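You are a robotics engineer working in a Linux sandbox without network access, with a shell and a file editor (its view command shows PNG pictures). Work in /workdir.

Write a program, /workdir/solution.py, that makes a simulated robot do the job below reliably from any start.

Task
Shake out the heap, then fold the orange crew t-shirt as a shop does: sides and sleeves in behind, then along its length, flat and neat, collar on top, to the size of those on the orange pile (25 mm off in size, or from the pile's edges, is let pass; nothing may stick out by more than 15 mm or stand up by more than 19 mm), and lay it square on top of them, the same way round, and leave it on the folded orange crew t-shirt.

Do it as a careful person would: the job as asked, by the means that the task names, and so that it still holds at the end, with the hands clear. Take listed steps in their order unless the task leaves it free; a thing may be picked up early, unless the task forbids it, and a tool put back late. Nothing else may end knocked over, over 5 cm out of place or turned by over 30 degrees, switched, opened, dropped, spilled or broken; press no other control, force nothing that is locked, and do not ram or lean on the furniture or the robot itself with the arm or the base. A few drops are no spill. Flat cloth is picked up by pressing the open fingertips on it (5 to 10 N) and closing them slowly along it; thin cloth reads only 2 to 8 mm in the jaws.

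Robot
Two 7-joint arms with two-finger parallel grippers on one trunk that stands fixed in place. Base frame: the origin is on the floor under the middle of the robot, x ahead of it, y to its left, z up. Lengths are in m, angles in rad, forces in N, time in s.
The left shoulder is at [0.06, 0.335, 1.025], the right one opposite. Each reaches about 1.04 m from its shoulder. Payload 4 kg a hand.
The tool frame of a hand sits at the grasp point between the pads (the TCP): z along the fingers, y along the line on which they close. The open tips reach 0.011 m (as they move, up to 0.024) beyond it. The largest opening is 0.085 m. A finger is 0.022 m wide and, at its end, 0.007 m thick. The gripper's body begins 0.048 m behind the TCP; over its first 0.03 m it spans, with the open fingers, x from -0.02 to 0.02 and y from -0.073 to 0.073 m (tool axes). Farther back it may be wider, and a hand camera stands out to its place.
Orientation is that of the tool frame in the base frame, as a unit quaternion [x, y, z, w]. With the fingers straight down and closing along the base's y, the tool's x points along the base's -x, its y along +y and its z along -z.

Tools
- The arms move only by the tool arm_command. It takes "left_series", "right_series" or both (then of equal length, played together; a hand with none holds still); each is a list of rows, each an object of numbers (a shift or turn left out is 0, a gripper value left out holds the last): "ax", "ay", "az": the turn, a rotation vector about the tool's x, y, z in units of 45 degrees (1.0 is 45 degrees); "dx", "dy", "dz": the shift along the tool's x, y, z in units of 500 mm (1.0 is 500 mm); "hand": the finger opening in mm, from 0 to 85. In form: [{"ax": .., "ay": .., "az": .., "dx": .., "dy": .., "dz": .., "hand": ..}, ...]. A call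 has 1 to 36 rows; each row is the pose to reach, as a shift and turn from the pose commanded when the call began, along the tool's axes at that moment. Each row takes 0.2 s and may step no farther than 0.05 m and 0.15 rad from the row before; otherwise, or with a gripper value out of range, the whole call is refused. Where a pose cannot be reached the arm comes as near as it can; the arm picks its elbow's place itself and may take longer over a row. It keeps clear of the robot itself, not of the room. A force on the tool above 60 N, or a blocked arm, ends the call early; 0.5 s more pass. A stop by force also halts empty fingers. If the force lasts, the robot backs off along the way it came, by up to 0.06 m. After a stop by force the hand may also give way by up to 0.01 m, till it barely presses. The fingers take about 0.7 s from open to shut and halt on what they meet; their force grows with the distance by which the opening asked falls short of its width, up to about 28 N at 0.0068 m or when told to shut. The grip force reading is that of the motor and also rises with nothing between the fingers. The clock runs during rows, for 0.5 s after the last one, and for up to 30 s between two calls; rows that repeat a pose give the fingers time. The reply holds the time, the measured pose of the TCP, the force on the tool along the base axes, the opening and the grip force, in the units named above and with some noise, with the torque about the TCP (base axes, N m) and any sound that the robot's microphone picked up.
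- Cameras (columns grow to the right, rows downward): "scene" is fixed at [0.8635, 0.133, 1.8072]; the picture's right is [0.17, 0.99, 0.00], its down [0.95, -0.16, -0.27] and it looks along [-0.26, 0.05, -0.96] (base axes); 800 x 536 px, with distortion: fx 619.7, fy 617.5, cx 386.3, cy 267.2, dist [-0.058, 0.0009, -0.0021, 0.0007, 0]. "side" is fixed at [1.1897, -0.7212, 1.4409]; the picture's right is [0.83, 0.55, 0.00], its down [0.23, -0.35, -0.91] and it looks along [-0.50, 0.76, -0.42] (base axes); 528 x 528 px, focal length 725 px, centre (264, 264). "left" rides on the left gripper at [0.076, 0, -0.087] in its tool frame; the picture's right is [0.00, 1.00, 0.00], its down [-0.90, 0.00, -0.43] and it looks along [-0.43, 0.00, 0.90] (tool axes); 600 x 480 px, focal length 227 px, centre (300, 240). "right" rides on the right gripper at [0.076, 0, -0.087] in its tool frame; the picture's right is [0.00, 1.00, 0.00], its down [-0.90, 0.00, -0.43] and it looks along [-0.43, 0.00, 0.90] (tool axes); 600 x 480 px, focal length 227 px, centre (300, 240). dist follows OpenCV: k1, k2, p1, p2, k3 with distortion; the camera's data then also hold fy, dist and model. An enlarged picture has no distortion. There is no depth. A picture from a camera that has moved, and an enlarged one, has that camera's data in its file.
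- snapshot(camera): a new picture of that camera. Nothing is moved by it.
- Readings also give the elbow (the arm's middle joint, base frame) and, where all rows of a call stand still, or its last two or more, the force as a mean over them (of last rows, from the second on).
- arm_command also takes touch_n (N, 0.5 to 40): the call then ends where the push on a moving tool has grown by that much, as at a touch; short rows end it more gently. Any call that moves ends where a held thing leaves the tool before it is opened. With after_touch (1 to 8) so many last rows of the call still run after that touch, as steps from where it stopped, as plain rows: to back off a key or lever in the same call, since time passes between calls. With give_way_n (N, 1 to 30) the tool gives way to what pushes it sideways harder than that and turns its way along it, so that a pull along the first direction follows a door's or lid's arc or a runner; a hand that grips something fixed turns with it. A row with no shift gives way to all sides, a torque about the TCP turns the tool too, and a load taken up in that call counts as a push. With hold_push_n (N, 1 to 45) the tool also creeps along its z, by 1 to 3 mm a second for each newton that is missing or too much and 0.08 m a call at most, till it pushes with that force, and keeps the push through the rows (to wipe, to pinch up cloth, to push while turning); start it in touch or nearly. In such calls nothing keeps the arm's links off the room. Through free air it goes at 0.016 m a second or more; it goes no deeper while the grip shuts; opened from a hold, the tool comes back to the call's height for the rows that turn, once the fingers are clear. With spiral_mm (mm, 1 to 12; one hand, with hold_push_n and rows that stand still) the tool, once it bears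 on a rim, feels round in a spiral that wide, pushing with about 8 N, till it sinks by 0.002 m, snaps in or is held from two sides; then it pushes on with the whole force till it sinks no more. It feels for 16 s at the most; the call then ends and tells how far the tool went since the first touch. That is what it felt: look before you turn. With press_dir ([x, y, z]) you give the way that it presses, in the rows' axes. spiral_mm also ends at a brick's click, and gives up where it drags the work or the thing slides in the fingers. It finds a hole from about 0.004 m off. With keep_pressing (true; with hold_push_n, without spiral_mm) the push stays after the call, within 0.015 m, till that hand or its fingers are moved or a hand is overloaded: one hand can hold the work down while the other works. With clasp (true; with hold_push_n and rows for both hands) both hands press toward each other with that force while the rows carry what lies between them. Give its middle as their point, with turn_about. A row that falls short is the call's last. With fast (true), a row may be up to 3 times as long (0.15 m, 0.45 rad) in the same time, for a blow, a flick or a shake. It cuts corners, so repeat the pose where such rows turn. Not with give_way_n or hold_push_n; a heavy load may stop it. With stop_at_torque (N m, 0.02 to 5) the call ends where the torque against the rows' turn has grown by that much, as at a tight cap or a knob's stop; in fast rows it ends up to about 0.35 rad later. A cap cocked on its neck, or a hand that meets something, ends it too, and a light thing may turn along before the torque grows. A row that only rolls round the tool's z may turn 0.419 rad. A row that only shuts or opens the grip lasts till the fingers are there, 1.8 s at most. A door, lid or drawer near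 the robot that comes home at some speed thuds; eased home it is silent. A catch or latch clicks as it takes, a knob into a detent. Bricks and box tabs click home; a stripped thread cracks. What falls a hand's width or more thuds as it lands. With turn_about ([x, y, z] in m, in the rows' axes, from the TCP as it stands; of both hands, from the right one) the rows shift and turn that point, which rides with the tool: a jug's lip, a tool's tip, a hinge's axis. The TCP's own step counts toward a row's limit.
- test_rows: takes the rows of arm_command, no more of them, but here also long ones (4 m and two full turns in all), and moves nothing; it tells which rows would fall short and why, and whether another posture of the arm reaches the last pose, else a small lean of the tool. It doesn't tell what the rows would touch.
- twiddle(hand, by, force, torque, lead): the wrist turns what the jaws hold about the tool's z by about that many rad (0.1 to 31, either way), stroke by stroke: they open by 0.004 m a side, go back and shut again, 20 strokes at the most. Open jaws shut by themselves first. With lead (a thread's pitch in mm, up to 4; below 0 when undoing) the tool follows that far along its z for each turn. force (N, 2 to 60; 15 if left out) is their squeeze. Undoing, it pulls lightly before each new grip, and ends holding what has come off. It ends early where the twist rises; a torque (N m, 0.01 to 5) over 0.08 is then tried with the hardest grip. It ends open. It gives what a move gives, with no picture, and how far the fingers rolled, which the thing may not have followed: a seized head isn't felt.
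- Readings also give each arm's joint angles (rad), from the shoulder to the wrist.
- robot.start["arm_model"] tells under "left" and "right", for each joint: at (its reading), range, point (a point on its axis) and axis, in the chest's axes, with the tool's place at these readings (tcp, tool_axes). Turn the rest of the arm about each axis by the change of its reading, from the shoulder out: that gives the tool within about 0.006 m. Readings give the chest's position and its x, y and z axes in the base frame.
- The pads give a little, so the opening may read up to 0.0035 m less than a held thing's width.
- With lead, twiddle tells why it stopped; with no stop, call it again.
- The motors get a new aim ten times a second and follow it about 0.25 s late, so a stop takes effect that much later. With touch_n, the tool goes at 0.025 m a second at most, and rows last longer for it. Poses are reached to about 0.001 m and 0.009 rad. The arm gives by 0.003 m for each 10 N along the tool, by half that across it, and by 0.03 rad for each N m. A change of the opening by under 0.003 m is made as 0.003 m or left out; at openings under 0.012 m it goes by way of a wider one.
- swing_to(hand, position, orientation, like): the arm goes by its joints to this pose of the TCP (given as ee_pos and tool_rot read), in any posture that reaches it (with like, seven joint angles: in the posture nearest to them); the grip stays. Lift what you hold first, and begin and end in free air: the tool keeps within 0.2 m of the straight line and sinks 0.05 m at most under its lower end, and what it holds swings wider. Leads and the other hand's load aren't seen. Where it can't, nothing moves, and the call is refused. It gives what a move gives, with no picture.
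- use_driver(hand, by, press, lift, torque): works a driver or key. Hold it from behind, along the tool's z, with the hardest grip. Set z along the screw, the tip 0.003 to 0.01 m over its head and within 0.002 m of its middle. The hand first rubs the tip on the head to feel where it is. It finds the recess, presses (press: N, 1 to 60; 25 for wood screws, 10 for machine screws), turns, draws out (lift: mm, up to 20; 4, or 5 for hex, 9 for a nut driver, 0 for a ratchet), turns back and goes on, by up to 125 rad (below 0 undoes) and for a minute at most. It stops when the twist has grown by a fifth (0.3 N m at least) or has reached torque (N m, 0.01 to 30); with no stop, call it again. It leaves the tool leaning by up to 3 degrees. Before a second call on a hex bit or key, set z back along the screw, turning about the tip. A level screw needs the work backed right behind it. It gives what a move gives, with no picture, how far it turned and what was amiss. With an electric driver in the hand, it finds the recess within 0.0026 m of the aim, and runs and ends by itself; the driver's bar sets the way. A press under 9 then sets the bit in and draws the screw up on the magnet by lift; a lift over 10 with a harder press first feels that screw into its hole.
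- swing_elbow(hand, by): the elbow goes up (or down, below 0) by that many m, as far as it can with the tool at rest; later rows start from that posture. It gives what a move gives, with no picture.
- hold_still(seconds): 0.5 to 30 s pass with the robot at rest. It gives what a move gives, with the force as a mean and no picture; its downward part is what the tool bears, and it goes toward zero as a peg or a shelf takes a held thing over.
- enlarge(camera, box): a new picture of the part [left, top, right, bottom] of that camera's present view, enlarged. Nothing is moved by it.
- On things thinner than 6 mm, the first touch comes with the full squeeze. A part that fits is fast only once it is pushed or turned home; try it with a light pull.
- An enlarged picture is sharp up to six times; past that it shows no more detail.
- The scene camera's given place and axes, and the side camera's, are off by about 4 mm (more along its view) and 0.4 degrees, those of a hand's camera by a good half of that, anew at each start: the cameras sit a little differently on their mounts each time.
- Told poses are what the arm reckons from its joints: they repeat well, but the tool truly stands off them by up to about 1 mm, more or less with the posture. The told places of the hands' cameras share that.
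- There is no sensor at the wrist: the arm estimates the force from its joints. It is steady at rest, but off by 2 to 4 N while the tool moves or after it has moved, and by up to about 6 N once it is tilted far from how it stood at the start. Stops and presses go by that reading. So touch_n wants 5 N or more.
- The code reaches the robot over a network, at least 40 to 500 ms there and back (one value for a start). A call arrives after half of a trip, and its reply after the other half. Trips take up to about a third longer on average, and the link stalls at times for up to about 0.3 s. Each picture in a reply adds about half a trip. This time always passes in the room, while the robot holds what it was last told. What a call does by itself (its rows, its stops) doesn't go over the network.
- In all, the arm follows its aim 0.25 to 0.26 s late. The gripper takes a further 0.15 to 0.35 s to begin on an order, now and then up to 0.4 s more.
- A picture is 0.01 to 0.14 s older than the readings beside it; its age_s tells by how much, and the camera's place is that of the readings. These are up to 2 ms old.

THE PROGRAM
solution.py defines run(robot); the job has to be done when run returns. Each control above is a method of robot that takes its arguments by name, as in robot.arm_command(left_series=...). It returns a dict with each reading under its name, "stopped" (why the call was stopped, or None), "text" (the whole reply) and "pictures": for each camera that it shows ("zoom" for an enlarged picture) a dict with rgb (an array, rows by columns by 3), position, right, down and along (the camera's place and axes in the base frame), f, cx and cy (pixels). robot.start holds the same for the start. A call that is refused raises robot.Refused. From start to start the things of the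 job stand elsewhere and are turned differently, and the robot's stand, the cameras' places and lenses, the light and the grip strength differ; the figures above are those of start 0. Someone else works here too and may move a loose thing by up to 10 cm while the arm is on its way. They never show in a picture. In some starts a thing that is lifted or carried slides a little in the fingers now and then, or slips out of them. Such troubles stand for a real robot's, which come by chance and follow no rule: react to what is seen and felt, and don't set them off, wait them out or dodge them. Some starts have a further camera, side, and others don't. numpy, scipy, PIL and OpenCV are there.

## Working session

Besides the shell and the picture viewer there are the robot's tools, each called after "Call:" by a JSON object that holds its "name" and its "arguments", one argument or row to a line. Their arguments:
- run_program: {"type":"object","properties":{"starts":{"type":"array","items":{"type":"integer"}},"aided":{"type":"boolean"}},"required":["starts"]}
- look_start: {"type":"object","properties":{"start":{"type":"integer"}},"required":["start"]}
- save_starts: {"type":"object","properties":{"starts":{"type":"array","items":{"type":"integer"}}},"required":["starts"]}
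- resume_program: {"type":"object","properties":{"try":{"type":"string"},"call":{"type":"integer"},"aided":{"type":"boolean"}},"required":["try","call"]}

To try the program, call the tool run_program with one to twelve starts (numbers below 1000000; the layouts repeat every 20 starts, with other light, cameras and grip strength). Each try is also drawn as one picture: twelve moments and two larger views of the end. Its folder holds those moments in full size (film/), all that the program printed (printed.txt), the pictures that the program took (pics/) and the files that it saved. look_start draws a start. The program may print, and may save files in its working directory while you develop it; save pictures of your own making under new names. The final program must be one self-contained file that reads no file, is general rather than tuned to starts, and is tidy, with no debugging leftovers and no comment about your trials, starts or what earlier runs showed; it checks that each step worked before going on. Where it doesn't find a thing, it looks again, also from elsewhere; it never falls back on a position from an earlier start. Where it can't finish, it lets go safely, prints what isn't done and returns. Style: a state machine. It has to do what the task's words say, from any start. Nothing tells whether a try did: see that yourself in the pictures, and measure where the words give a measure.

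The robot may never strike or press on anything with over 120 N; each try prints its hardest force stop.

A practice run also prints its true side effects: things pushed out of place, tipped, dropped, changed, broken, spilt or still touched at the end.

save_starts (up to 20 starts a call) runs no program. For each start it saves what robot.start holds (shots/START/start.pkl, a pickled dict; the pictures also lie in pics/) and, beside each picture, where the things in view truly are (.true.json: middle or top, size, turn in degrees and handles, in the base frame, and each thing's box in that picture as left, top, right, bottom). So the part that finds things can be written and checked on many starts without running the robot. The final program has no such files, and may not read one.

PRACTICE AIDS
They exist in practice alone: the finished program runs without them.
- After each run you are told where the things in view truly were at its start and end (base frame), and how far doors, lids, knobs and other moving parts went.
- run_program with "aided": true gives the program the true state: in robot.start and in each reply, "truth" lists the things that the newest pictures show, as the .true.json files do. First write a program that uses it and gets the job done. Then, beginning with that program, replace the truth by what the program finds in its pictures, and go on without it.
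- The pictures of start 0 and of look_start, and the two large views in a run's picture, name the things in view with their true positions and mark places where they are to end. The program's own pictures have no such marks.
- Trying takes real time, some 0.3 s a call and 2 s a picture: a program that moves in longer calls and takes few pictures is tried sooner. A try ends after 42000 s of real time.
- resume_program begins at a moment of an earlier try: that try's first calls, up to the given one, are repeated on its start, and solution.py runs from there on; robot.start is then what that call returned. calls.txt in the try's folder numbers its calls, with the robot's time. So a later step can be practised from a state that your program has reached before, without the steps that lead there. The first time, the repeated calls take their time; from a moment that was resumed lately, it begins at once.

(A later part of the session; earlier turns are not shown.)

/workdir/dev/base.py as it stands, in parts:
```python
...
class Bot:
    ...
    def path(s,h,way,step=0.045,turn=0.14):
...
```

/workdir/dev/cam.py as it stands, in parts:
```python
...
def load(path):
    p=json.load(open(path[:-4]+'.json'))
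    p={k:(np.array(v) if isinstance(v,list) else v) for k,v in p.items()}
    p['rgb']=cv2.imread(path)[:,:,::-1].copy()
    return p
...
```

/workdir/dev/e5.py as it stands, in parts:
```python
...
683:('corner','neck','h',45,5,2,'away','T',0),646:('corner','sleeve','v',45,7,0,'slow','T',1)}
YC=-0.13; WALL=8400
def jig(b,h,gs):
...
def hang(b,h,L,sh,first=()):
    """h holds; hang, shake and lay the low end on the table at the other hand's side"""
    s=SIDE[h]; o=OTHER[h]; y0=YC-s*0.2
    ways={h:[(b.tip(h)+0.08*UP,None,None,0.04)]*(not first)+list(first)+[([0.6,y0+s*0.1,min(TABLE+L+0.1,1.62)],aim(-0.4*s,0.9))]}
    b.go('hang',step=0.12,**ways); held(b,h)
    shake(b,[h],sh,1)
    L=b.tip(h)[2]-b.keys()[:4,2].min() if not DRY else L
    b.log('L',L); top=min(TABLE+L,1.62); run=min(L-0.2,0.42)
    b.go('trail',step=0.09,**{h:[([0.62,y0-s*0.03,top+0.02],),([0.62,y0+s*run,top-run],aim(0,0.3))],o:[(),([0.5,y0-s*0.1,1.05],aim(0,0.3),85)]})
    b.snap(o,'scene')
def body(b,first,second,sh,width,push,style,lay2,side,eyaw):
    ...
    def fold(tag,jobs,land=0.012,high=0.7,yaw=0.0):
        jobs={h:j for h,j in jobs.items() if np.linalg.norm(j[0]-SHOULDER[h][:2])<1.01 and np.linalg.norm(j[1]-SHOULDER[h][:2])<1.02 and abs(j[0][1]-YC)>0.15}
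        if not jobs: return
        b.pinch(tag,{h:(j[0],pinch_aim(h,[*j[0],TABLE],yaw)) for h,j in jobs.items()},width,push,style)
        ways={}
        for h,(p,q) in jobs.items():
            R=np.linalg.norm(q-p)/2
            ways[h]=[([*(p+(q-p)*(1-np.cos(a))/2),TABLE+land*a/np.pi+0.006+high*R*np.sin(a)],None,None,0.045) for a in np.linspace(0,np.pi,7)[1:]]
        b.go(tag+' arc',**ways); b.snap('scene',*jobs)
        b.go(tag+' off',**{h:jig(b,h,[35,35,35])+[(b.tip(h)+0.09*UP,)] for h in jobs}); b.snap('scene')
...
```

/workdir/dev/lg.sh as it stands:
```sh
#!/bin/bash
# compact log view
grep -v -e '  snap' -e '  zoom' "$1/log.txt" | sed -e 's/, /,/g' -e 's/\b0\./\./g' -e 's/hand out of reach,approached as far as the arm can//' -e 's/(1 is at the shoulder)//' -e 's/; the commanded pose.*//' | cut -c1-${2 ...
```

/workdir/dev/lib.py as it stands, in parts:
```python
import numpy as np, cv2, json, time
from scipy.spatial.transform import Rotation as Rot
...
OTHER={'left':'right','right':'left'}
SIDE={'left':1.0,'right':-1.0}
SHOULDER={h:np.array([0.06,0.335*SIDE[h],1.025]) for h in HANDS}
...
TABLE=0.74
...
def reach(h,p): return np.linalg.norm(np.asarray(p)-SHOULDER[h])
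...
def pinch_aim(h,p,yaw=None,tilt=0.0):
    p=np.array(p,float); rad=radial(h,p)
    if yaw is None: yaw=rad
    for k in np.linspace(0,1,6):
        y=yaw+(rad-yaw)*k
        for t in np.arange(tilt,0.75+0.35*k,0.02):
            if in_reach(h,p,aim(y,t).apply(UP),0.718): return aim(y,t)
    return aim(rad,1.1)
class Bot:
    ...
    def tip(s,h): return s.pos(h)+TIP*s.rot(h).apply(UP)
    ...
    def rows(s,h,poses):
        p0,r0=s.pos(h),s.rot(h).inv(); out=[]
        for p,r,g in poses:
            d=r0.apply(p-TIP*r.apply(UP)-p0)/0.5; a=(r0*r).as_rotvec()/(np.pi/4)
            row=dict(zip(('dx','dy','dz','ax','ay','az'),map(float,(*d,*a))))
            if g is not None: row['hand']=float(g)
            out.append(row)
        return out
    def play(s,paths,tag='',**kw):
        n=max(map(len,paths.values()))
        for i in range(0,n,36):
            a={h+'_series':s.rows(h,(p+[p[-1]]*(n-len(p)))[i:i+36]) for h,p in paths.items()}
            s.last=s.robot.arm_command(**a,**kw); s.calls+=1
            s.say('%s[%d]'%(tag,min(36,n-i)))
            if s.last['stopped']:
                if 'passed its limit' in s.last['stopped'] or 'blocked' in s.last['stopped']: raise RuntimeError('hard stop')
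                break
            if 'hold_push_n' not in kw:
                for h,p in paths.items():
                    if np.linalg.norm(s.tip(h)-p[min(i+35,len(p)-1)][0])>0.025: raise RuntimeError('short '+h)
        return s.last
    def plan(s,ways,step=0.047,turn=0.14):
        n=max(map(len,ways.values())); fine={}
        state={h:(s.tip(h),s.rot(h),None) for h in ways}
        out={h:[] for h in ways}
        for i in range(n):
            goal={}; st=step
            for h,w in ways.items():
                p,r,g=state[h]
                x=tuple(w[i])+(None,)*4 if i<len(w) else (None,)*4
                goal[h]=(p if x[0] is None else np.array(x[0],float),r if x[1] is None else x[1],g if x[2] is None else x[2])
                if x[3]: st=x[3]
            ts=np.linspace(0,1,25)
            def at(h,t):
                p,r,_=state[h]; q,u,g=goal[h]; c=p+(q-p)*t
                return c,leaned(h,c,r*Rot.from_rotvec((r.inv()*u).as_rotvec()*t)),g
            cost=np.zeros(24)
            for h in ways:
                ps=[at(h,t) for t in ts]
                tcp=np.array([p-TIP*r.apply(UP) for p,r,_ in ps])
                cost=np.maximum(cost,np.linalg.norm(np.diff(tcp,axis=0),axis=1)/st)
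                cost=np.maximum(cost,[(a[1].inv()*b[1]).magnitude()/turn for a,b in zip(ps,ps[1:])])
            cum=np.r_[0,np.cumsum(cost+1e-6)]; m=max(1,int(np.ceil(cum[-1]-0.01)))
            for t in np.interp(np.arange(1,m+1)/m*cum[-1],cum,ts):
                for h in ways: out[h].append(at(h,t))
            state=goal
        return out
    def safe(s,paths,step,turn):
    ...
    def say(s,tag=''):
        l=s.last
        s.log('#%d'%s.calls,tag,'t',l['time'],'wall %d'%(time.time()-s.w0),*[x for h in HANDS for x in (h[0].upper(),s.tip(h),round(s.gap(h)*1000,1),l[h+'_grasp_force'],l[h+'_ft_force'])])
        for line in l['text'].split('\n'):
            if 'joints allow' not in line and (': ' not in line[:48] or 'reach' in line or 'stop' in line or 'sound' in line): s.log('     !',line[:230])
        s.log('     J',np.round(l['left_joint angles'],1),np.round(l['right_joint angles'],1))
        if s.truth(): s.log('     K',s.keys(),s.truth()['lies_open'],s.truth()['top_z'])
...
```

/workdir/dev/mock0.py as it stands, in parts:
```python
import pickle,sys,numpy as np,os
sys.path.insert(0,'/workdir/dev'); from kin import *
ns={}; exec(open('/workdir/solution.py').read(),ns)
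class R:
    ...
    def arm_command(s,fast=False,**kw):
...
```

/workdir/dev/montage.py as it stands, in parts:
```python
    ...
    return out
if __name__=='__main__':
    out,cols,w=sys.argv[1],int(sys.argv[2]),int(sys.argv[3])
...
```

```bash
cd /workdir; python3 - <<'EOF'
s=open('dev/lib.py').read()
old=s[s.index("    def play(s"):s.index("    def plan(s")]
new='''    def play(s,paths,tag='',**kw):
        n=max(map(len,paths.values())); paths={h:p+[p[-1]]*(n-len(p)) for h,p in paths.items()}; k=3 if kw.get('fast') else 1
        for attempt in range(6):
            a={h+'_series':s.rows(h,p[:36]) for h,p in paths.items()}; done=min(36,n)
            s.last=s.robot.arm_command(**a,**kw); s.calls+=1
            s.say('%s[%d]'%(tag,done))
            if s.last['stopped']:
                if 'passed its limit' in s.last['stopped'] or 'blocked' in s.last['stopped']: raise RuntimeError('hard stop')
                break
            m=re.search(r'out of reach.*?row (\\d+)',s.last['text'])
            if m: done=int(m.group(1))
            if done>=n:
                if 'hold_push_n' not in kw and max(np.linalg.norm(s.tip(h)-p[-1][0]) for h,p in paths.items())>0.06: raise RuntimeError('short')
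                break
            if m: done=min(done+1,n-1)
            paths=s.safe({h:p[done:] for h,p in paths.items()},0.0495*k,0.148*k); n=max(map(len,paths.values()))
        else: raise RuntimeError('short again')
        return s.last
'''
s=s.replace(old,new).replace("import numpy as np, cv2, json, time","import numpy as np, cv2, json, time, re")
s=s.replace("""c=p+(q-p)*t
""","""c=p+(q-p)*t
                c=SHOULDER[h]+(c-SHOULDER[h])*min(1,1.06/reach(h,c))
""")
open('dev/lib.py','w').write(s)
s=open('dev/e5.py').read()
s=s.replace("{h:(j[0],pinch_aim(h,[*j[0],TABLE],yaw)) for h,j in jobs.items()}","{h:(j[0],pinch_aim(h,[*j[0],TABLE],yaw) if SIDE[h]*(j[0][1]-YC)>0 else pinch_aim(h,[*j[0],TABLE],None,0.75)) for h,j in jobs.items()}")
s=s.replace("YC=-0.13; WALL=8400","YC=-0.13; WALL=7800")
s=s.replace("o=OTHER[h]; y0=YC-s*0.2","o=OTHER[h]; y0=YC-s*(0.2 if h=='right' else 0.12)")
open('dev/e5.py','w').write(s)
EOF
cat dev/lib.py dev/e5.py > solution.py; echo "DRY=True; TABLE=0.91" >> solution.py; python3 dev/mock0.py 0 1 2 4 6 7 8 9 11 12 13 15;cat dev/lib.py dev/e5.py > solution.py
```

```text
0 116 s; shortfalls 0
1 138 s; shortfalls 0
2 109 s; shortfalls 0
4 131 s; shortfalls 0
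6 145 s; shortfalls 0
7 111 s; shortfalls 0
8 132 s; shortfalls 0
9 145 s; shortfalls 0
11 113 s; shortfalls 0
12 121 s; shortfalls 0
13 142 s; shortfalls 0
15 128 s; shortfalls 0
```

Call:
{"name": "run_program", "arguments": {
  "starts": [0,1,2,4,6,7,8,9,11,12,13,15],
  "aided": true
}}

```text
start 0: the program ran to its end; ended at 167 s after 81 calls; force stops 0; side effects: ct tee is still touched; picture: runs/007_start0/film.png
truly, at the start (base frame, m): orange pile top [0.72, 0.431, 0.785], turned -76.0 degrees; orange crew t-shirt middle [0.644, 0.025, 0.781], its own corners (two of the hem, then the upper outer ends) [[0.549, 0.012, 0.749], [0.652, 0.047, 0.741], [0.558, -0.082, 0.748], [0.569, 0.089, 0.741]], the middle of its top edge [0.75, -0.01, 0.744], 12% lying open; folded orange crew t-shirt middle [0.718, 0.436, 0.778], turned -75.0 degrees; folded orange crew t-shirt middle [0.723, 0.432, 0.758], turned -78.0 degrees; shirt board middle [0.72, 0.431, 0.744], turned -76.0 degrees
truly, at the end (base frame, m): orange pile top [0.72, 0.431, 0.785], turned -76.0 degrees; orange crew t-shirt middle [0.689, -0.121, 0.758], its own corners (two of the hem, then the upper outer ends) [[1.03, 0.031, 0.743], [1.003, -0.293, 0.742], [0.501, -0.202, 0.763], [0.51, -0.025, 0.834]], the middle of its top edge [0.431, -0.11, 0.771], 59% lying open
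error nothing in right

start 1: the program ran to its end; ended at 158 s after 83 calls; force stops 0; side effects: ct tee is still touched; picture: runs/007_start1/film.png
truly, at the start (base frame, m): orange pile top [0.661, 0.387, 0.785], turned -90.0 degrees; orange crew t-shirt middle [0.656, -0.005, 0.781], its own corners (two of the hem, then the upper outer ends) [[0.751, 0.007, 0.749], [0.648, -0.027, 0.741], [0.742, 0.102, 0.748], [0.731, -0.07, 0.741]], the middle of its top edge [0.55, 0.029, 0.744], 12% lying open; folded orange crew t-shirt middle [0.661, 0.393, 0.778], turned -89.0 degrees; folded orange crew t-shirt middle [0.667, 0.386, 0.758], turned -91.0 degrees; shirt board middle [0.661, 0.387, 0.744], turned -90.0 degrees
truly, at the end (base frame, m): orange pile top [0.661, 0.388, 0.785], turned -91.0 degrees; orange crew t-shirt middle [0.738, -0.193, 1.055], its own corners (two of the hem, then the upper outer ends) [[0.713, -0.161, 0.742], [0.691, -0.265, 0.793], [0.75, -0.13, 1.186], [0.722, -0.195, 0.918]], the middle of its top edge [0.67, -0.225, 1.286], 7% lying open
error nothing in left

start 2: the program ran to its end; ended at 130 s after 77 calls; force stops 0; side effects: ct tee is still touched; picture: runs/007_start2/film.png
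truly, at the start (base frame, m): orange pile top [0.708, 0.397, 0.785], turned -81.0 degrees; orange crew t-shirt middle [0.644, 0.025, 0.781], its own corners (two of the hem, then the upper outer ends) [[0.549, 0.012, 0.749], [0.652, 0.047, 0.741], [0.558, -0.082, 0.748], [0.569, 0.089, 0.741]], the middle of its top edge [0.75, -0.01, 0.744], 12% lying open; folded orange crew t-shirt middle [0.707, 0.403, 0.778], turned -80.0 degrees
truly, at the end (base frame, m): orange pile top [0.708, 0.397, 0.785], turned -81.0 degrees; orange crew t-shirt middle [0.728, -0.129, 0.933], its own corners (two of the hem, then the upper outer ends) [[0.818, -0.085, 0.772], [0.701, -0.25, 0.742], [0.678, -0.186, 0.973], [0.827, -0.132, 0.789]], the middle of its top edge [0.661, -0.078, 1.079], 10% lying open
error nothing in left

start 4: the program ran to its end; ended at 173 s after 83 calls; force stops 0; side effects: none; picture: runs/007_start4/film.png
truly, at the start (base frame, m): orange pile top [0.713, 0.45, 0.785], turned -86.0 degrees; orange crew t-shirt middle [0.656, -0.005, 0.781], its own corners (two of the hem, then the upper outer ends) [[0.751, 0.007, 0.749], [0.648, -0.027, 0.741], [0.742, 0.102, 0.748], [0.731, -0.07, 0.741]], the middle of its top edge [0.55, 0.029, 0.744], 12% lying open; folded orange crew t-shirt middle [0.712, 0.456, 0.778], turned -85.0 degrees; folded orange crew t-shirt middle [0.717, 0.453, 0.758], turned -88.0 degrees; shirt board middle [0.713, 0.45, 0.744], turned -86.0 degrees
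truly, at the end (base frame, m): orange pile top [0.713, 0.45, 0.785], turned -86.0 degrees; orange crew t-shirt middle [0.731, -0.157, 0.75], its own corners (two of the hem, then the upper outer ends) [[0.982, 0.025, 0.742], [0.997, -0.322, 0.742], [0.544, -0.224, 0.749], [0.539, -0.099, 0.749]], the middle of its top edge [0.433, -0.145, 0.743], 48% lying open
error nothing in left

start 6: the program ran to its end; ended at 197 s after 90 calls; force stops 0; side effects: none; picture: runs/007_start6/film.png
truly, at the start (base frame, m): orange pile top [0.65, 0.444, 0.785], turned -84.0 degrees; orange crew t-shirt middle [0.644, 0.025, 0.781], its own corners (two of the hem, then the upper outer ends) [[0.549, 0.012, 0.749], [0.652, 0.047, 0.741], [0.558, -0.082, 0.748], [0.569, 0.089, 0.741]], the middle of its top edge [0.75, -0.01, 0.744], 12% lying open; folded orange crew t-shirt middle [0.649, 0.449, 0.778], turned -82.0 degrees; folded orange crew t-shirt middle [0.654, 0.45, 0.758], turned -85.0 degrees; shirt board middle [0.65, 0.444, 0.744], turned -84.0 degrees
truly, at the end (base frame, m): orange pile top [0.65, 0.444, 0.785], turned -84.0 degrees; orange crew t-shirt middle [0.659, 0.417, 0.809], its own corners (two of the hem, then the upper outer ends) [[0.61, 0.281, 0.771], [0.608, 0.518, 0.789], [0.736, 0.531, 0.812], [0.56, 0.281, 0.811]], the middle of its top edge [0.757, 0.428, 0.804], 26% lying open; folded orange crew t-shirt middle [0.649, 0.449, 0.778], turned -82.0 degrees; folded orange crew t-shirt middle [0.654, 0.45, 0.758], turned -85.0 degrees

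start 7: the program ran to its end; ended at 165 s after 90 calls; force stops 0; side effects: none; picture: runs/007_start7/film.png
truly, at the start (base frame, m): orange pile top [0.708, 0.422, 0.785], turned -83.0 degrees; orange crew t-shirt middle [0.644, 0.025, 0.781], its own corners (two of the hem, then the upper outer ends) [[0.549, 0.012, 0.749], [0.652, 0.047, 0.741], [0.558, -0.082, 0.748], [0.569, 0.089, 0.741]], the middle of its top edge [0.75, -0.01, 0.744], 12% lying open; folded orange crew t-shirt middle [0.707, 0.428, 0.778], turned -82.0 degrees; folded orange crew t-shirt middle [0.712, 0.429, 0.758], turned -84.0 degrees
truly, at the end (base frame, m): orange pile top [0.708, 0.422, 0.785], turned -83.0 degrees; orange crew t-shirt middle [0.673, 0.373, 0.804], its own corners (two of the hem, then the upper outer ends) [[0.734, 0.202, 0.75], [0.663, 0.466, 0.79], [0.719, 0.561, 0.8], [0.619, 0.284, 0.793]], the middle of its top edge [0.613, 0.355, 0.845], 30% lying open; folded orange crew t-shirt middle [0.708, 0.428, 0.778], turned -82.0 degrees

start 8: the program ran to its end; ended at 88 s after 40 calls; force stops 0; side effects: none; picture: runs/007_start8/film.png
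truly, at the start (base frame, m): orange pile top [0.673, 0.426, 0.785], turned -75.0 degrees; orange crew t-shirt middle [0.644, 0.025, 0.781], its own corners (two of the hem, then the upper outer ends) [[0.549, 0.012, 0.749], [0.652, 0.047, 0.741], [0.558, -0.082, 0.748], [0.569, 0.089, 0.741]], the middle of its top edge [0.75, -0.01, 0.744], 12% lying open; folded orange crew t-shirt middle [0.671, 0.432, 0.778], turned -74.0 degrees; folded orange crew t-shirt middle [0.675, 0.426, 0.758], turned -77.0 degrees; shirt board middle [0.673, 0.426, 0.744], turned -75.0 degrees
truly, at the end (base frame, m): orange pile top [0.673, 0.426, 0.785], turned -75.0 degrees; orange crew t-shirt middle [0.616, -0.11, 0.747], its own corners (two of the hem, then the upper outer ends) [[0.829, -0.344, 0.751], [0.464, -0.466, 0.711], [0.653, -0.04, 0.758], [0.808, 0.056, 0.741]], the middle of its top edge [0.553, 0.145, 0.76], 65% lying open
error hem corners not to be had

start 9: the program ran to its end; ended at 78 s after 39 calls; force stops 0; side effects: none; picture: runs/007_start9/film.png
truly, at the start (base frame, m): orange pile top [0.708, 0.452, 0.785], turned -107.0 degrees; orange crew t-shirt middle [0.644, 0.025, 0.781], its own corners (two of the hem, then the upper outer ends) [[0.549, 0.012, 0.749], [0.652, 0.047, 0.741], [0.558, -0.082, 0.748], [0.569, 0.089, 0.741]], the middle of its top edge [0.75, -0.009, 0.744], 12% lying open; folded orange crew t-shirt middle [0.71, 0.458, 0.778], turned -105.0 degrees; folded orange crew t-shirt middle [0.711, 0.456, 0.758], turned -108.0 degrees; shirt board middle [0.708, 0.452, 0.744], turned -107.0 degrees
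truly, at the end (base frame, m): orange pile top [0.708, 0.452, 0.785], turned -107.0 degrees; orange crew t-shirt middle [0.556, -0.113, 0.747], its own corners (two of the hem, then the upper outer ends) [[0.738, -0.246, 0.742], [0.475, -0.47, 0.673], [0.822, -0.188, 0.742], [0.47, 0.188, 0.754]], the middle of its top edge [0.632, 0.135, 0.743], 51% lying open
error hem corners not to be had

start 11: the program ran to its end; ended at 157 s after 94 calls; force stops 0; side effects: none; picture: runs/007_start11/film.png
truly, at the start (base frame, m): orange pile top [0.658, 0.425, 0.785], turned -75.0 degrees; orange crew t-shirt middle [0.644, 0.025, 0.781], its own corners (two of the hem, then the upper outer ends) [[0.549, 0.012, 0.749], [0.652, 0.047, 0.741], [0.558, -0.082, 0.748], [0.569, 0.089, 0.741]], the middle of its top edge [0.75, -0.01, 0.744], 12% lying open; folded orange crew t-shirt middle [0.656, 0.43, 0.778], turned -74.0 degrees; folded orange crew t-shirt middle [0.66, 0.425, 0.758], turned -76.0 degrees
truly, at the end (base frame, m): orange pile top [0.658, 0.425, 0.785], turned -75.0 degrees; orange crew t-shirt middle [0.652, 0.424, 0.794], its own corners (two of the hem, then the upper outer ends) [[0.72, 0.591, 0.756], [0.732, 0.252, 0.751], [0.756, 0.268, 0.749], [0.616, 0.589, 0.775]], the middle of its top edge [0.772, 0.47, 0.801], 35% lying open; folded orange crew t-shirt middle [0.656, 0.43, 0.778], turned -74.0 degrees; folded orange crew t-shirt middle [0.66, 0.425, 0.758], turned -76.0 degrees

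start 12: the program ran to its end; ended at 89 s after 40 calls; force stops 0; side effects: ct tee is still touched; picture: runs/007_start12/film.png
truly, at the start (base frame, m): orange pile top [0.711, 0.407, 0.785], turned -96.0 degrees; orange crew t-shirt middle [0.656, -0.005, 0.781], its own corners (two of the hem, then the upper outer ends) [[0.751, 0.007, 0.749], [0.648, -0.027, 0.741], [0.742, 0.102, 0.748], [0.731, -0.07, 0.741]], the middle of its top edge [0.55, 0.029, 0.744], 12% lying open; folded orange crew t-shirt middle [0.711, 0.413, 0.778], turned -94.0 degrees
truly, at the end (base frame, m): orange pile top [0.711, 0.407, 0.785], turned -96.0 degrees; orange crew t-shirt middle [0.686, -0.035, 0.79], its own corners (two of the hem, then the upper outer ends) [[0.831, 0.047, 0.754], [0.889, -0.03, 0.742], [0.753, -0.068, 0.807], [0.624, 0.021, 0.748]], the middle of its top edge [0.552, -0.105, 0.771], 17% lying open; folded orange crew t-shirt middle [0.711, 0.413, 0.778], turned -94.0 degrees; folded orange crew t-shirt middle [0.716, 0.399, 0.758], turned -97.0 degrees; shirt board middle [0.711, 0.407, 0.744], turned -96.0 degrees
error short

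start 13: the program ran to its end; ended at 61 s after 22 calls; force stops 0; side effects: none; picture: runs/007_start13/film.png
truly, at the start (base frame, m): orange pile top [0.696, 0.407, 0.785], turned -79.0 degrees; orange crew t-shirt middle [0.644, 0.025, 0.781], its own corners (two of the hem, then the upper outer ends) [[0.549, 0.012, 0.749], [0.652, 0.047, 0.741], [0.558, -0.082, 0.748], [0.569, 0.089, 0.741]], the middle of its top edge [0.75, -0.01, 0.744], 12% lying open; folded orange crew t-shirt middle [0.695, 0.412, 0.778], turned -78.0 degrees; folded orange crew t-shirt middle [0.7, 0.411, 0.758], turned -80.0 degrees; shirt board middle [0.696, 0.407, 0.744], turned -79.0 degrees
truly, at the end (base frame, m): orange pile top [0.696, 0.407, 0.785], turned -79.0 degrees; orange crew t-shirt middle [0.638, -0.123, 0.754], its own corners (two of the hem, then the upper outer ends) [[0.577, 0.079, 0.741], [0.663, -0.041, 0.745], [0.641, -0.464, 0.686], [0.667, 0.082, 0.741]], the middle of its top edge [0.56, -0.251, 0.742], 29% lying open
error nothing in left

start 15: the program ran to its end; ended at 196 s after 96 calls; force stops 0; side effects: none; picture: runs/007_start15/film.png
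truly, at the start (base frame, m): orange pile top [0.671, 0.441, 0.785], turned -111.0 degrees; orange crew t-shirt middle [0.656, -0.005, 0.781], its own corners (two of the hem, then the upper outer ends) [[0.751, 0.007, 0.749], [0.648, -0.027, 0.741], [0.742, 0.102, 0.748], [0.731, -0.07, 0.741]], the middle of its top edge [0.55, 0.029, 0.744], 12% lying open; folded orange crew t-shirt middle [0.673, 0.446, 0.778], turned -110.0 degrees; folded orange crew t-shirt middle [0.672, 0.447, 0.758], turned -112.0 degrees; shirt board middle [0.671, 0.441, 0.744], turned -111.0 degrees
truly, at the end (base frame, m): orange pile top [0.671, 0.441, 0.785], turned -111.0 degrees; orange crew t-shirt middle [0.676, 0.43, 0.795], its own corners (two of the hem, then the upper outer ends) [[0.824, 0.541, 0.756], [0.629, 0.254, 0.742], [0.707, 0.324, 0.794], [0.777, 0.532, 0.796]], the middle of its top edge [0.767, 0.392, 0.806], 35% lying open; folded orange crew t-shirt middle [0.673, 0.446, 0.778], turned -110.0 degrees; folded orange crew t-shirt middle [0.672, 0.447, 0.758], turned -112.0 degrees
```

```bash
cd /workdir; for k in 0 1 2 4 6 7 8 9 11 12 13 15; do echo "== $k $(sed -n 4p runs/007_start$k/log.txt)"; grep -e '^frame' -e '^half' -e '^L ' runs/007_start$k/log.txt | sed -e 's/, /,/g' -e 's/\b0\./\./g' | tr '\n' ';'; echo; grep '^#' runs/007_start$k/log.txt | tail -1 | cut -c1-40; done
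```

```text
== 0 corner hem v 45 7 0 edge S 0
L .732;half .293;half .172;frame [1.043,-.125] [-1.0,-.012] L .64 keys [[.005,.202],[-.005,-.202],[.555,-.232],[.587,.219],[.64,.0]];
#75 peel[11] t 164.5 wall 5924 L [0.483,
== 1 corner sleeve h 35 7 2 fling T 1
L .793;half .343;half .205;frame [1.023,-.148] [-.992,.126] L .586 keys [[.033,.199],[-.033,-.199],[.487,-.282],[.506,.214],[.586,.0]];
#77 peel[11] t 157.4 wall 5799 L [0.701,
== 2 corner sleeve  45 9 1 slow S 0
L .748;half .296;half .22;frame [1.051,-.145] [-.933,.359] L .383 keys [[.084,.216],[-.084,-.216],[.491,-.284],[.062,.135],[.383,.0]];
#71 peel[11] t 128.1 wall 5113 L [0.699,
== 4 corner sleeve v 55 7 2 fling T 0
L .78;half .343;half .208;frame [1.055,-.142] [-1.0,-.023] L .623 keys [[-.008,.216],[.008,-.216],[.529,-.25],[.532,.264],[.623,.0]];
#77 peel[11] t 171.0 wall 6093 L [0.699,
== 6 corner hem h 45 9 2 edge T 1
L .74;half .323;half .222;frame [.814,.076] [-.233,-.973] L .445 keys [[-.074,-.192],[.074,.192],[.455,.188],[.28,-.143],[.445,-.0]];
#86 see[5] t 194.0 wall 6744 L [0.5, 0.4
== 7 corner hem  35 6 0 away S 1
L .756;half .399;half .174;frame [.865,.072] [-.413,-.911] L .437 keys [[-.062,-.149],[.062,.149],[.505,.144],[.307,-.196],[.437,.0]];
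#86 see[5] t 164.0 wall 5829 L [0.5, 0.4
== 8 top low v 45 7 2 edge S 0
L .344;L .67;half .328;
#32 look[5] t 83.8 wall 3773 L [0.49, 0.
== 9 top low h 45 7 1 away T 0
L .329;L .635;half .339;
#31 look[5] t 76.3 wall 3983 L [0.489, 0
== 11 corner sleeve v 35 9 1 fling S 1
L .745;half .317;half .215;frame [1.048,-.124] [-.999,-.033] L .66 keys [[-.005,.209],[.005,-.209],[.589,-.209],[.566,.258],[.66,-.0]];
#90 see[5] t 156.4 wall 5768 L [0.5, 0.4
== 12 corner neck v 55 9 0 edge S 0
L .781;
#36 hem over[1] t 88.1 wall 3664 L [0.8,
== 13 corner neck h 45 5 2 away T 0
L .729;
#18 hang[9] t 59.2 wall 2497 L [0.602, -
== 15 corner sleeve v 45 7 0 slow T 1
L .786;half .346;half .206;frame [1.038,-.127] [-1.0,-.026] L .651 keys [[-.004,.225],[.004,-.225],[.572,-.267],[.567,.28],[.651,.0]];
#92 see[4] t 195.1 wall 6524 L [0.5, 0.4
```

View /workdir/runs/007_start6/film.png

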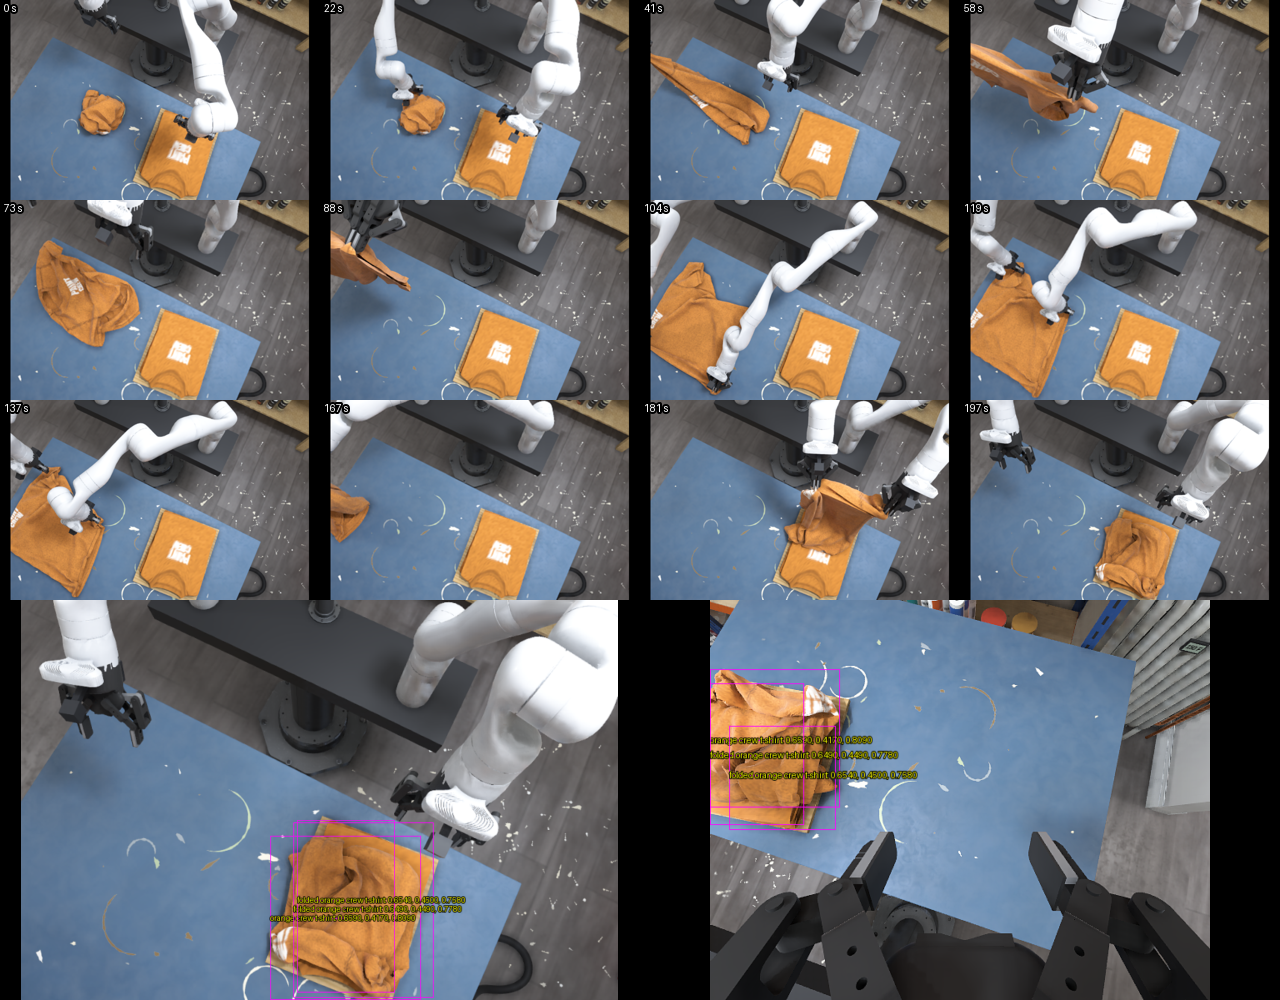

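```bash
cd /workdir; cat dev/cam.py; ls runs/007_start4/pics | grep png | tr '\n' ' '; dev/lg.sh runs/007_start4 210 | grep -v '^     J'
```

```text
import cv2, numpy as np, json, pickle
def load(path):
    p=json.load(open(path[:-4]+'.json'))
    p={k:(np.array(v) if isinstance(v,list) else v) for k,v in p.items()}
    p['rgb']=cv2.imread(path)[:,:,::-1].copy()
    return p
def project(p,P):
    d=np.asarray(P,float)-p['position']
    z=d@p['along']; x=d@p['right']/z; y=d@p['down']/z
    if 'dist' in p:
        k1,k2,p1,p2,k3=p['dist']; r=x*x+y*y; s=1+k1*r+k2*r*r+k3*r**3
        x,y=x*s+2*p1*x*y+p2*(r+2*x*x), y*s+p1*(r+2*y*y)+2*p2*x*y
    u=p['f']*x+p['cx']; v=p.get('fy',p['f'])*y+p['cy']
    u=np.where(z>0.02,u,-1e4)
    return np.stack([u,v],-1)
def top(p,z=0.74,x0=0.25,x1=1.35,y0=-0.85,y1=0.95,res=0.002):
    xs=np.arange(x1,x0,-res); ys=np.arange(y1,y0,-res)
    X,Y=np.meshgrid(xs,ys,indexing='ij')
    uv=project(p,np.stack([X,Y,np.full_like(X,z)],-1)).astype(np.float32)
    return cv2.remap(p['rgb'],uv[...,0],uv[...,1],cv2.INTER_LINEAR)
def grid(im,x1=1.35,y1=0.95,res=0.002):
    im=im.copy()
    for x in np.arange(0,1.5,0.1):
        r=int(round((x1-x)/res)); cv2.line(im,(0,r),(im.shape[1],r),(0,255,0),1); cv2.putText(im,'%.1f'%x,(0,r),0,0.4,(255,255,255))
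    for y in np.arange(-1,1,0.1):
        c=int(round((y1-y)/res)); cv2.line(im,(c,0),(c,im.shape[0]),(0,255,0),1); cv2.putText(im,'%.1f'%y,(c,12),0,0.4,(255,255,255))
    return im
000_left.png 000_right.png 000_scene.png 000_side.png 005_left.png 006_right.png 016_left.png 017_scene.png 025_scene.png 026_side.png 030_scene.png 034_left.png 035_right.png 036_scene.png 037_side.png 041_left.png 042_right.png 044_scene.png 049_scene.png 050_side.png 053_scene.png 056_left.png 057_right.png 059_scene.png 060_side.png 061_zoom.png 068_scene.png 069_left.png 070_right.png 072_scene.png 078_scene.png 079_right.png 080_left.png 082_scene.png 084_left.png 085_right.png 086_scene.png 087_side.png 088_zoom.png 091_left.png 092_right.png 095_scene.png 096_side.png 097_scene.png 098_side.png 099_left.png 100_right.png #0 start t .0 wall 0 L [.494,.466,1.008] 85.2 .0 [.0,.0,.0] R [.535,-.093,1.0] 85.2 .1 [.0,.0,.0]
     K [[.751,.007,.749],[.648,-.027,.741],[.742,.102,.748],[.731,-.07,.741],[.55,.029,.744]] .12 .871
corner sleeve v 55 7 2 fling T 0
#1 swing t 8.8 wall 33 L [.494,.465,1.008] 85.2 .0 [.5,-.1,.9] R [.49,-.2,1.29] 85.2 .0 [-1.2,.1,-3.0]
     K [[.751,.007,.749],[.648,-.027,.741],[.742,.102,.748],[.731,-.07,.741],[.55,.029,.744]] .12 .871
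#2 swing t 15.9 wall 69 L [.49,.14,1.29] 85.2 .2 [.8,-.2,1.3] R [.49,-.2,1.29] 85.2 .1 [-.3,-.5,-2.8]
     K [[.751,.007,.749],[.648,-.027,.741],[.742,.102,.748],[.731,-.07,.741],[.55,.029,.744]] .12 .871
#5 park[4] t 19.2 wall 91 L [.551,.419,1.051] 85.2 .1 [.3,-1.6,2.1] R [.657,-.005,.982] 85.2 .1 [.1,.2,-2.2]
     K [[.751,.007,.749],[.648,-.027,.741],[.742,.102,.748],[.731,-.07,.741],[.55,.029,.744]] .12 .871
#6 corner over[6] t 21.8 wall 344 L [.551,.419,1.051] 85.2 .1 [.7,-.7,1.6] R [.734,.094,.745] 45.2 .1 [-1.6,-1.2,-1.3]
     K [[.751,.007,.749],[.648,-.027,.741],[.745,.106,.748],[.731,-.07,.741],[.55,.029,.744]] .12 .871
#7 corner pinch[8] t 26.3 wall 934 L [.551,.419,1.051] 85.2 .0 [.6,-1.1,1.6] R [.736,.098,.745] 3.2 34.5 [-1.6,.4,6.6]
     K [[.751,.007,.749],[.648,-.027,.741],[.749,.107,.754],[.731,-.07,.741],[.55,.029,.744]] .12 .871
#8 hang[9] t 29.0 wall 1170 L [.551,.419,1.051] 85.2 .2 [.7,-.4,1.8] R [.607,-.027,1.612] 3.2 34.4 [1.4,-1.2,-2.2]
     K [[.623,.032,.834],[.525,.005,1.073],[.605,-.028,1.631],[.469,.054,.936],[.66,.008,1.249]] .08 1.631
#9 shake[5] t 30.9 wall 1249 L [.551,.419,1.051] 85.2 .0 [-.8,-.6,1.6] R [.608,-.026,1.611] 3.2 34.6 [1.2,.1,-1.9]
     K [[.473,-.055,.831],[.564,-.095,1.061],[.606,-.026,1.63],[.601,-.009,.913],[.567,-.116,1.261]] .06 1.63
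L .78
#10 trail[9] t 34.2 wall 1492 L [.5,.17,1.049] 85.2 .1 [-.4,-2.1,1.3] R [.623,-.348,1.101] 3.2 34.7 [-.4,-1.0,-3.0]
     K [[.616,-.021,.748],[.652,-.142,.742],[.639,-.347,1.111],[.532,.132,.756],[.656,-.198,.78]] .19 1.123
take 3 [.532,.132,.756]
#13 take over[6] t 37.4 wall 1696 L [.534,.121,.743] 45.2 .5 [-.7,-1.8,.4] R [.623,-.348,1.102] 3.2 34.9 [-2.0,.3,-2.6]
     K [[.616,-.021,.748],[.652,-.142,.742],[.639,-.347,1.111],[.528,.132,.75],[.656,-.197,.782]] .19 1.123
#14 take pinch[8] t 45.7 wall 2254 L [.535,.12,.743] 5.6 4.9 [-1.3,-1.5,7.0] R [.623,-.348,1.102] 3.2 35.3 [-2.2,.4,-2.5]
     K [[.616,-.021,.748],[.652,-.142,.742],[.639,-.347,1.111],[.531,.122,.755],[.648,-.192,.781]] .19 1.123
#15 both[9] t 49.2 wall 2451 L [.623,.15,1.474] 3.2 34.5 [.5,-1.4,2.9] R [.621,-.41,1.479] 3.2 34.4 [1.1,-.5,-1.8]
     K [[.624,.124,.95],[.611,-.323,.945],[.628,-.409,1.496],[.61,.152,1.476],[.692,-.115,1.287]] .18 1.496
#16 taut[20] t 53.3 wall 2657 L [.623,.222,1.474] 3.2 34.9 [.4,-5.3,3.4] R [.622,-.48,1.478] 3.2 35.0 [.7,1.8,.5]
     ! stopped in row 17 (left hand): the force on the tool changed by as much as was asked
     K [[.625,.113,.979],[.614,-.327,.983],[.628,-.479,1.496],[.61,.223,1.476],[.656,-.114,1.383]] .13 1.496
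half .343
#17 ease[1] t 54.3 wall 2695 L [.623,.214,1.474] 3.2 34.7 [.2,-3.7,3.0] R [.621,-.473,1.479] 3.2 34.2 [1.0,1.8,-1.2]
     K [[.624,.107,.972],[.614,-.33,.977],[.627,-.472,1.497],[.61,.215,1.476],[.651,-.114,1.367]] .12 1.497
#20 shake[9] t 57.3 wall 2805 L [.622,.214,1.474] 3.2 34.6 [.0,-4.8,2.1] R [.621,-.473,1.48] 3.2 35.2 [1.5,1.2,-.3]
     K [[.591,.111,.978],[.57,-.328,.979],[.627,-.471,1.497],[.609,.215,1.476],[.658,-.113,1.367]] .18 1.497
#21 lay[13] t 62.3 wall 3051 L [.52,.214,.766] 3.2 34.4 [-.1,-2.6,.4] R [.521,-.472,.765] 3.2 35.2 [-.2,2.0,-2.2]
     K [[.945,.094,.742],[.91,-.355,.747],[.539,-.471,.773],[.513,.215,.776],[.631,-.12,.746]] .67 .788
#23 let go[5] t 65.6 wall 3184 L [.499,.214,.846] 45.6 .1 [1.4,-1.1,1.4] R [.5,-.472,.844] 45.2 .1 [-.9,.3,-2.5]
     K [[.945,.094,.742],[.91,-.355,.747],[.525,-.482,.731],[.506,.219,.757],[.632,-.127,.747]] .69 .78
#24 look[5] t 67.8 wall 3190 L [.489,.139,1.29] 85.2 .0 [-1.1,-1.7,.0] R [.489,-.2,1.29] 85.2 .1 [-.3,.3,-3.1]
     K [[.945,.094,.742],[.91,-.355,.747],[.525,-.482,.731],[.506,.219,.757],[.632,-.127,.747]] .69 .78
#29 hem over[10] t 71.8 wall 3226 L [.935,.074,.748] 55.3 .1 [1.0,-1.4,-.6] R [.901,-.337,.745] 55.3 .0 [1.2,1.1,-3.3]
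     K [[.948,.095,.742],[.91,-.355,.747],[.525,-.482,.731],[.506,.219,.757],[.632,-.127,.747]] .69 .771
#30 hem pinch[9] t 81.7 wall 3662 L [.937,.072,.749] 3.2 33.8 [.5,-2.2,7.0] R [.902,-.337,.745] 4.8 9.5 [-.8,-.6,7.3]
     K [[.955,.1,.743],[.913,-.362,.744],[.529,-.481,.732],[.506,.219,.757],[.632,-.126,.747]] .69 .773
#33 hem up[9] t 85.0 wall 3797 L [.623,.071,1.495] 3.2 34.7 [2.5,-2.4,.9] R [.626,-.331,1.493] 4.4 8.7 [2.6,1.6,-1.3]
     K [[.655,.095,1.496],[.638,-.359,1.495],[.605,-.355,.994],[.592,.119,1.012],[.538,-.134,.908]] .2 1.524
#35 taut[14] t 87.1 wall 3868 L [.622,.085,1.494] 3.2 34.9 [2.1,-4.1,3.6] R [.626,-.346,1.493] 4.8 8.5 [1.2,3.1,.6]
     ! stopped in row 6 (right hand): the force on the tool changed by as much as was asked
     K [[.662,.097,1.491],[.639,-.371,1.493],[.632,-.341,.997],[.614,.093,1.008],[.59,-.134,.909]] .13 1.525
half .208
#36 ease[1] t 88.0 wall 3900 L [.623,.078,1.496] 3.2 35.0 [2.0,-1.5,3.6] R [.626,-.34,1.494] 4.4 8.2 [.4,.9,-.1]
     K [[.661,.093,1.493],[.637,-.365,1.492],[.633,-.37,.997],[.607,.1,1.01],[.595,-.132,.907]] .13 1.526
#37 shake[9] t 90.6 wall 4002 L [.622,.079,1.497] 3.2 35.1 [.8,-3.1,2.4] R [.625,-.339,1.495] 4.4 8.8 [.1,.3,-1.2]
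     K [[.659,.093,1.493],[.639,-.364,1.492],[.62,-.393,.999],[.589,.119,1.012],[.542,-.133,.91]] .18 1.526
#40 lay[23] t 97.0 wall 4232 L [1.02,.078,.764] 3.2 34.8 [-.5,-.9,2.9] R [1.019,-.338,.763] 4.4 8.7 [.3,.3,-.7]
     K [[1.053,.081,.753],[1.038,-.365,.76],[.531,-.405,.741],[.517,.109,.741],[.432,-.157,.742]] .85 .794
#42 let go[5] t 99.2 wall 4294 L [1.001,.075,.858] 45.2 .1 [1.0,-3.2,6.6] R [.998,-.339,.843] 44.4 .1 [1.0,.0,-2.3]
     K [[1.058,.074,.742],[1.052,-.359,.743],[.532,-.405,.741],[.517,.109,.741],[.432,-.157,.742]] .87 .779
#43 look[6] t 102.1 wall 4302 L [.494,.138,1.283] 85.2 .0 [-.5,-2.2,.2] R [.487,-.201,1.287] 85.2 .1 [.5,.7,-3.3]
     K [[1.058,.074,.742],[1.052,-.359,.743],[.532,-.405,.741],[.517,.109,.741],[.432,-.157,.742]] .87 .779
frame [1.055,-.142] [-1.0,-.023] L .623 keys [[-.008,.216],[.008,-.216],[.529,-.25],[.532,.264],[.623,.0]]
#49 clear[4] t 106.1 wall 4317 L [.549,.121,.94] 85.2 .0 [.7,.2,1.4] R [.548,-.379,.94] 85.2 .1 [.1,.4,-3.0]
     K [[1.058,.074,.742],[1.052,-.359,.743],[.532,-.405,.741],[.517,.109,.741],[.432,-.157,.742]] .87 .779
#50 side over[8] t 109.7 wall 4343 L [.965,.058,.75] 55.3 .0 [1.3,-1.2,3.4] R [.545,.09,.751] 55.3 .0 [.5,1.2,-2.2]
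     K [[1.058,.074,.742],[1.052,-.359,.743],[.532,-.405,.741],[.517,.109,.741],[.432,-.157,.742]] .87 .778
#51 side pinch[9] t 122.5 wall 4853 L [.966,.057,.75] 6.5 6.4 [.7,-1.0,6.7] R [.546,.092,.75] 6.8 8.3 [-.9,1.3,6.6]
     K [[1.061,.072,.742],[1.05,-.353,.744],[.534,-.398,.741],[.538,.094,.74],[.434,-.142,.743]] .85 .773
#52 side arc[8] t 125.1 wall 4967 L [.967,-.057,.757] 6.5 6.1 [-2.5,-1.8,7.1] R [.545,-.11,.755] 6.5 7.1 [1.7,1.9,.6]
     K [[.99,.042,.742],[1.05,-.353,.745],[.534,-.398,.741],[.535,-.107,.745],[.432,-.146,.743]] .65 .783
#56 side off[5] t 129.2 wall 5149 L [.968,-.057,.855] 35.2 .1 [-.8,-1.2,5.8] R [.543,-.111,.843] 35.2 .0 [-.4,.0,-3.2]
     K [[.991,.045,.742],[1.05,-.353,.745],[.534,-.398,.741],[.537,-.106,.749],[.432,-.146,.743]] .65 .779
#58 clear[4] t 132.1 wall 5172 L [.549,.121,.931] 35.2 .0 [.8,-1.7,.8] R [.551,-.379,.94] 35.2 .0 [-.6,1.2,-1.9]
     K [[.991,.045,.742],[1.05,-.353,.745],[.534,-.398,.741],[.537,-.106,.749],[.432,-.146,.743]] .65 .779
#59 side over[9] t 135.8 wall 5217 L [.556,-.385,.749] 55.3 .1 [1.5,-.9,2.8] R [.973,-.345,.747] 55.3 .1 [1.4,-.1,-.3]
     K [[.991,.045,.742],[1.05,-.353,.745],[.534,-.398,.741],[.537,-.106,.749],[.432,-.146,.743]] .65 .779
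#60 side pinch[9] t 149.6 wall 5697 L [.558,-.386,.749] 7.7 8.5 [.6,-2.1,7.0] R [.976,-.344,.748] 5.3 4.8 [1.1,2.0,6.3]
     K [[.981,.032,.742],[1.05,-.362,.742],[.555,-.386,.741],[.541,-.114,.749],[.435,-.151,.742]] .62 .779
#61 side arc[6] t 151.4 wall 5761 L [.553,-.213,.754] 7.1 7.0 [1.9,-2.3,5.8] R [.971,-.235,.75] 3.2 34.3 [1.8,-.9,3.4]
     K [[.981,.032,.742],[.996,-.321,.742],[.55,-.215,.745],[.541,-.113,.749],[.434,-.149,.744]] .45 .779
#65 side off[5] t 154.7 wall 5876 L [.553,-.213,.843] 35.2 .1 [1.4,-1.1,2.9] R [.97,-.236,.833] 35.2 .1 [1.4,.5,-2.5]
     K [[.982,.025,.742],[.997,-.322,.742],[.551,-.216,.749],[.541,-.113,.749],[.434,-.149,.744]] .46 .78
#67 look[6] t 158.9 wall 5890 L [.493,.139,1.29] 85.2 .0 [-.7,-1.4,.9] R [.49,-.196,1.291] 84.8 .0 [-.8,1.0,-2.2]
     K [[.982,.025,.742],[.997,-.322,.742],[.551,-.216,.749],[.541,-.113,.749],[.434,-.149,.744]] .46 .78
#73 top over[8] t 163.7 wall 5936 L [.463,-.035,.75] 55.3 .0 [.4,-1.3,-.2] R [.468,-.277,.75] 54.7 .1 [-.5,.0,-.2]
     K [[.982,.025,.742],[.997,-.322,.742],[.551,-.216,.749],[.541,-.113,.749],[.434,-.149,.744]] .46 .78
#74 top pinch[9] t 167.3 wall 6030 L [.464,-.038,.743] .0 25.8 [-.1,-4.1,7.0] R [.469,-.276,.742] .0 27.9 [-.6,1.2,7.3]
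     K [[.982,.025,.742],[.997,-.322,.742],[.546,-.226,.749],[.537,-.1,.749],[.435,-.152,.743]] .47 .779
#77 peel[11] t 171.0 wall 6093 L [.699,-.037,1.413] .0 25.6 [1.2,-2.5,2.7] R [.702,-.273,1.413] .0 28.2 [2.5,1.9,-2.6]
     K [[.982,.025,.742],[.997,-.322,.742],[.544,-.224,.749],[.539,-.099,.749],[.433,-.145,.743]] .48 .779
Traceback (most recent call last):
  File "solution.py",line 198,in run
    try: body(b,*v)
         ~~~~^^^^^^
  File "solution.py",line 320,in body
    for h in HANDS: held(b,h)
                    ~~~~^^^^^
  File "solution.py",line 204,in held
    if b.gap(h)<.0007: raise RuntimeError('nothing in '+h)
                        ^^^^^^^^^^^^^^^^^^^^^^^^^^^^^^^^^^^
RuntimeError: nothing in left
```

```bash
cd /workdir; cat > dev/tops.py <<'EOF'
import sys,glob,cv2,numpy as np
sys.path.insert(0,'/workdir/dev'); from cam import *
def looks(d,cam='right'):
    out=[]
    for f in sorted(glob.glob(d+'/pics/*_%s.png'%cam)):
        p=load(f)
        if p['position'][2]>1.36 and abs(p['along'][0]+0.09)<0.1 and p['position'][0]<0.6: out.append((f,p))
    return out
def tile(p,label,res=0.002):
    im=top(p,0.745,0.33,1.15,-0.55,0.3,res)[:,:,::-1].copy(); cv2.putText(im,label,(3,14),0,0.5,(255,255,255),1); return im
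def sheet(ims,cols,out):
    h,w=ims[0].shape[:2]; ims=ims+[np.zeros_like(ims[0])]*(-len(ims)%cols)
    cv2.imwrite(out,np.vstack([np.hstack(ims[i:i+cols]) for i in range(0,len(ims),cols)]))
if __name__=='__main__':
    n=int(sys.argv[2]); ims=[]
    for d in sys.argv[3:]:
        L=looks(d)
        if len(L)>n: ims.append(tile(L[n][1],d.split('/')[-1]+' '+L[n][0].split('/')[-1][:3]))
    sheet(ims,4,sys.argv[1])
EOF
D=$(for k in 0 1 2 4 6 7 8 9 11 12 13 15; do echo runs/007_start$k; done); python3 dev/tops.py view/a.png 1 $D;  python3 dev/tops.py view/b.png 2 $D; python3 dev/tops.py view/c.png 3 $D
```

```text
(no output)
```

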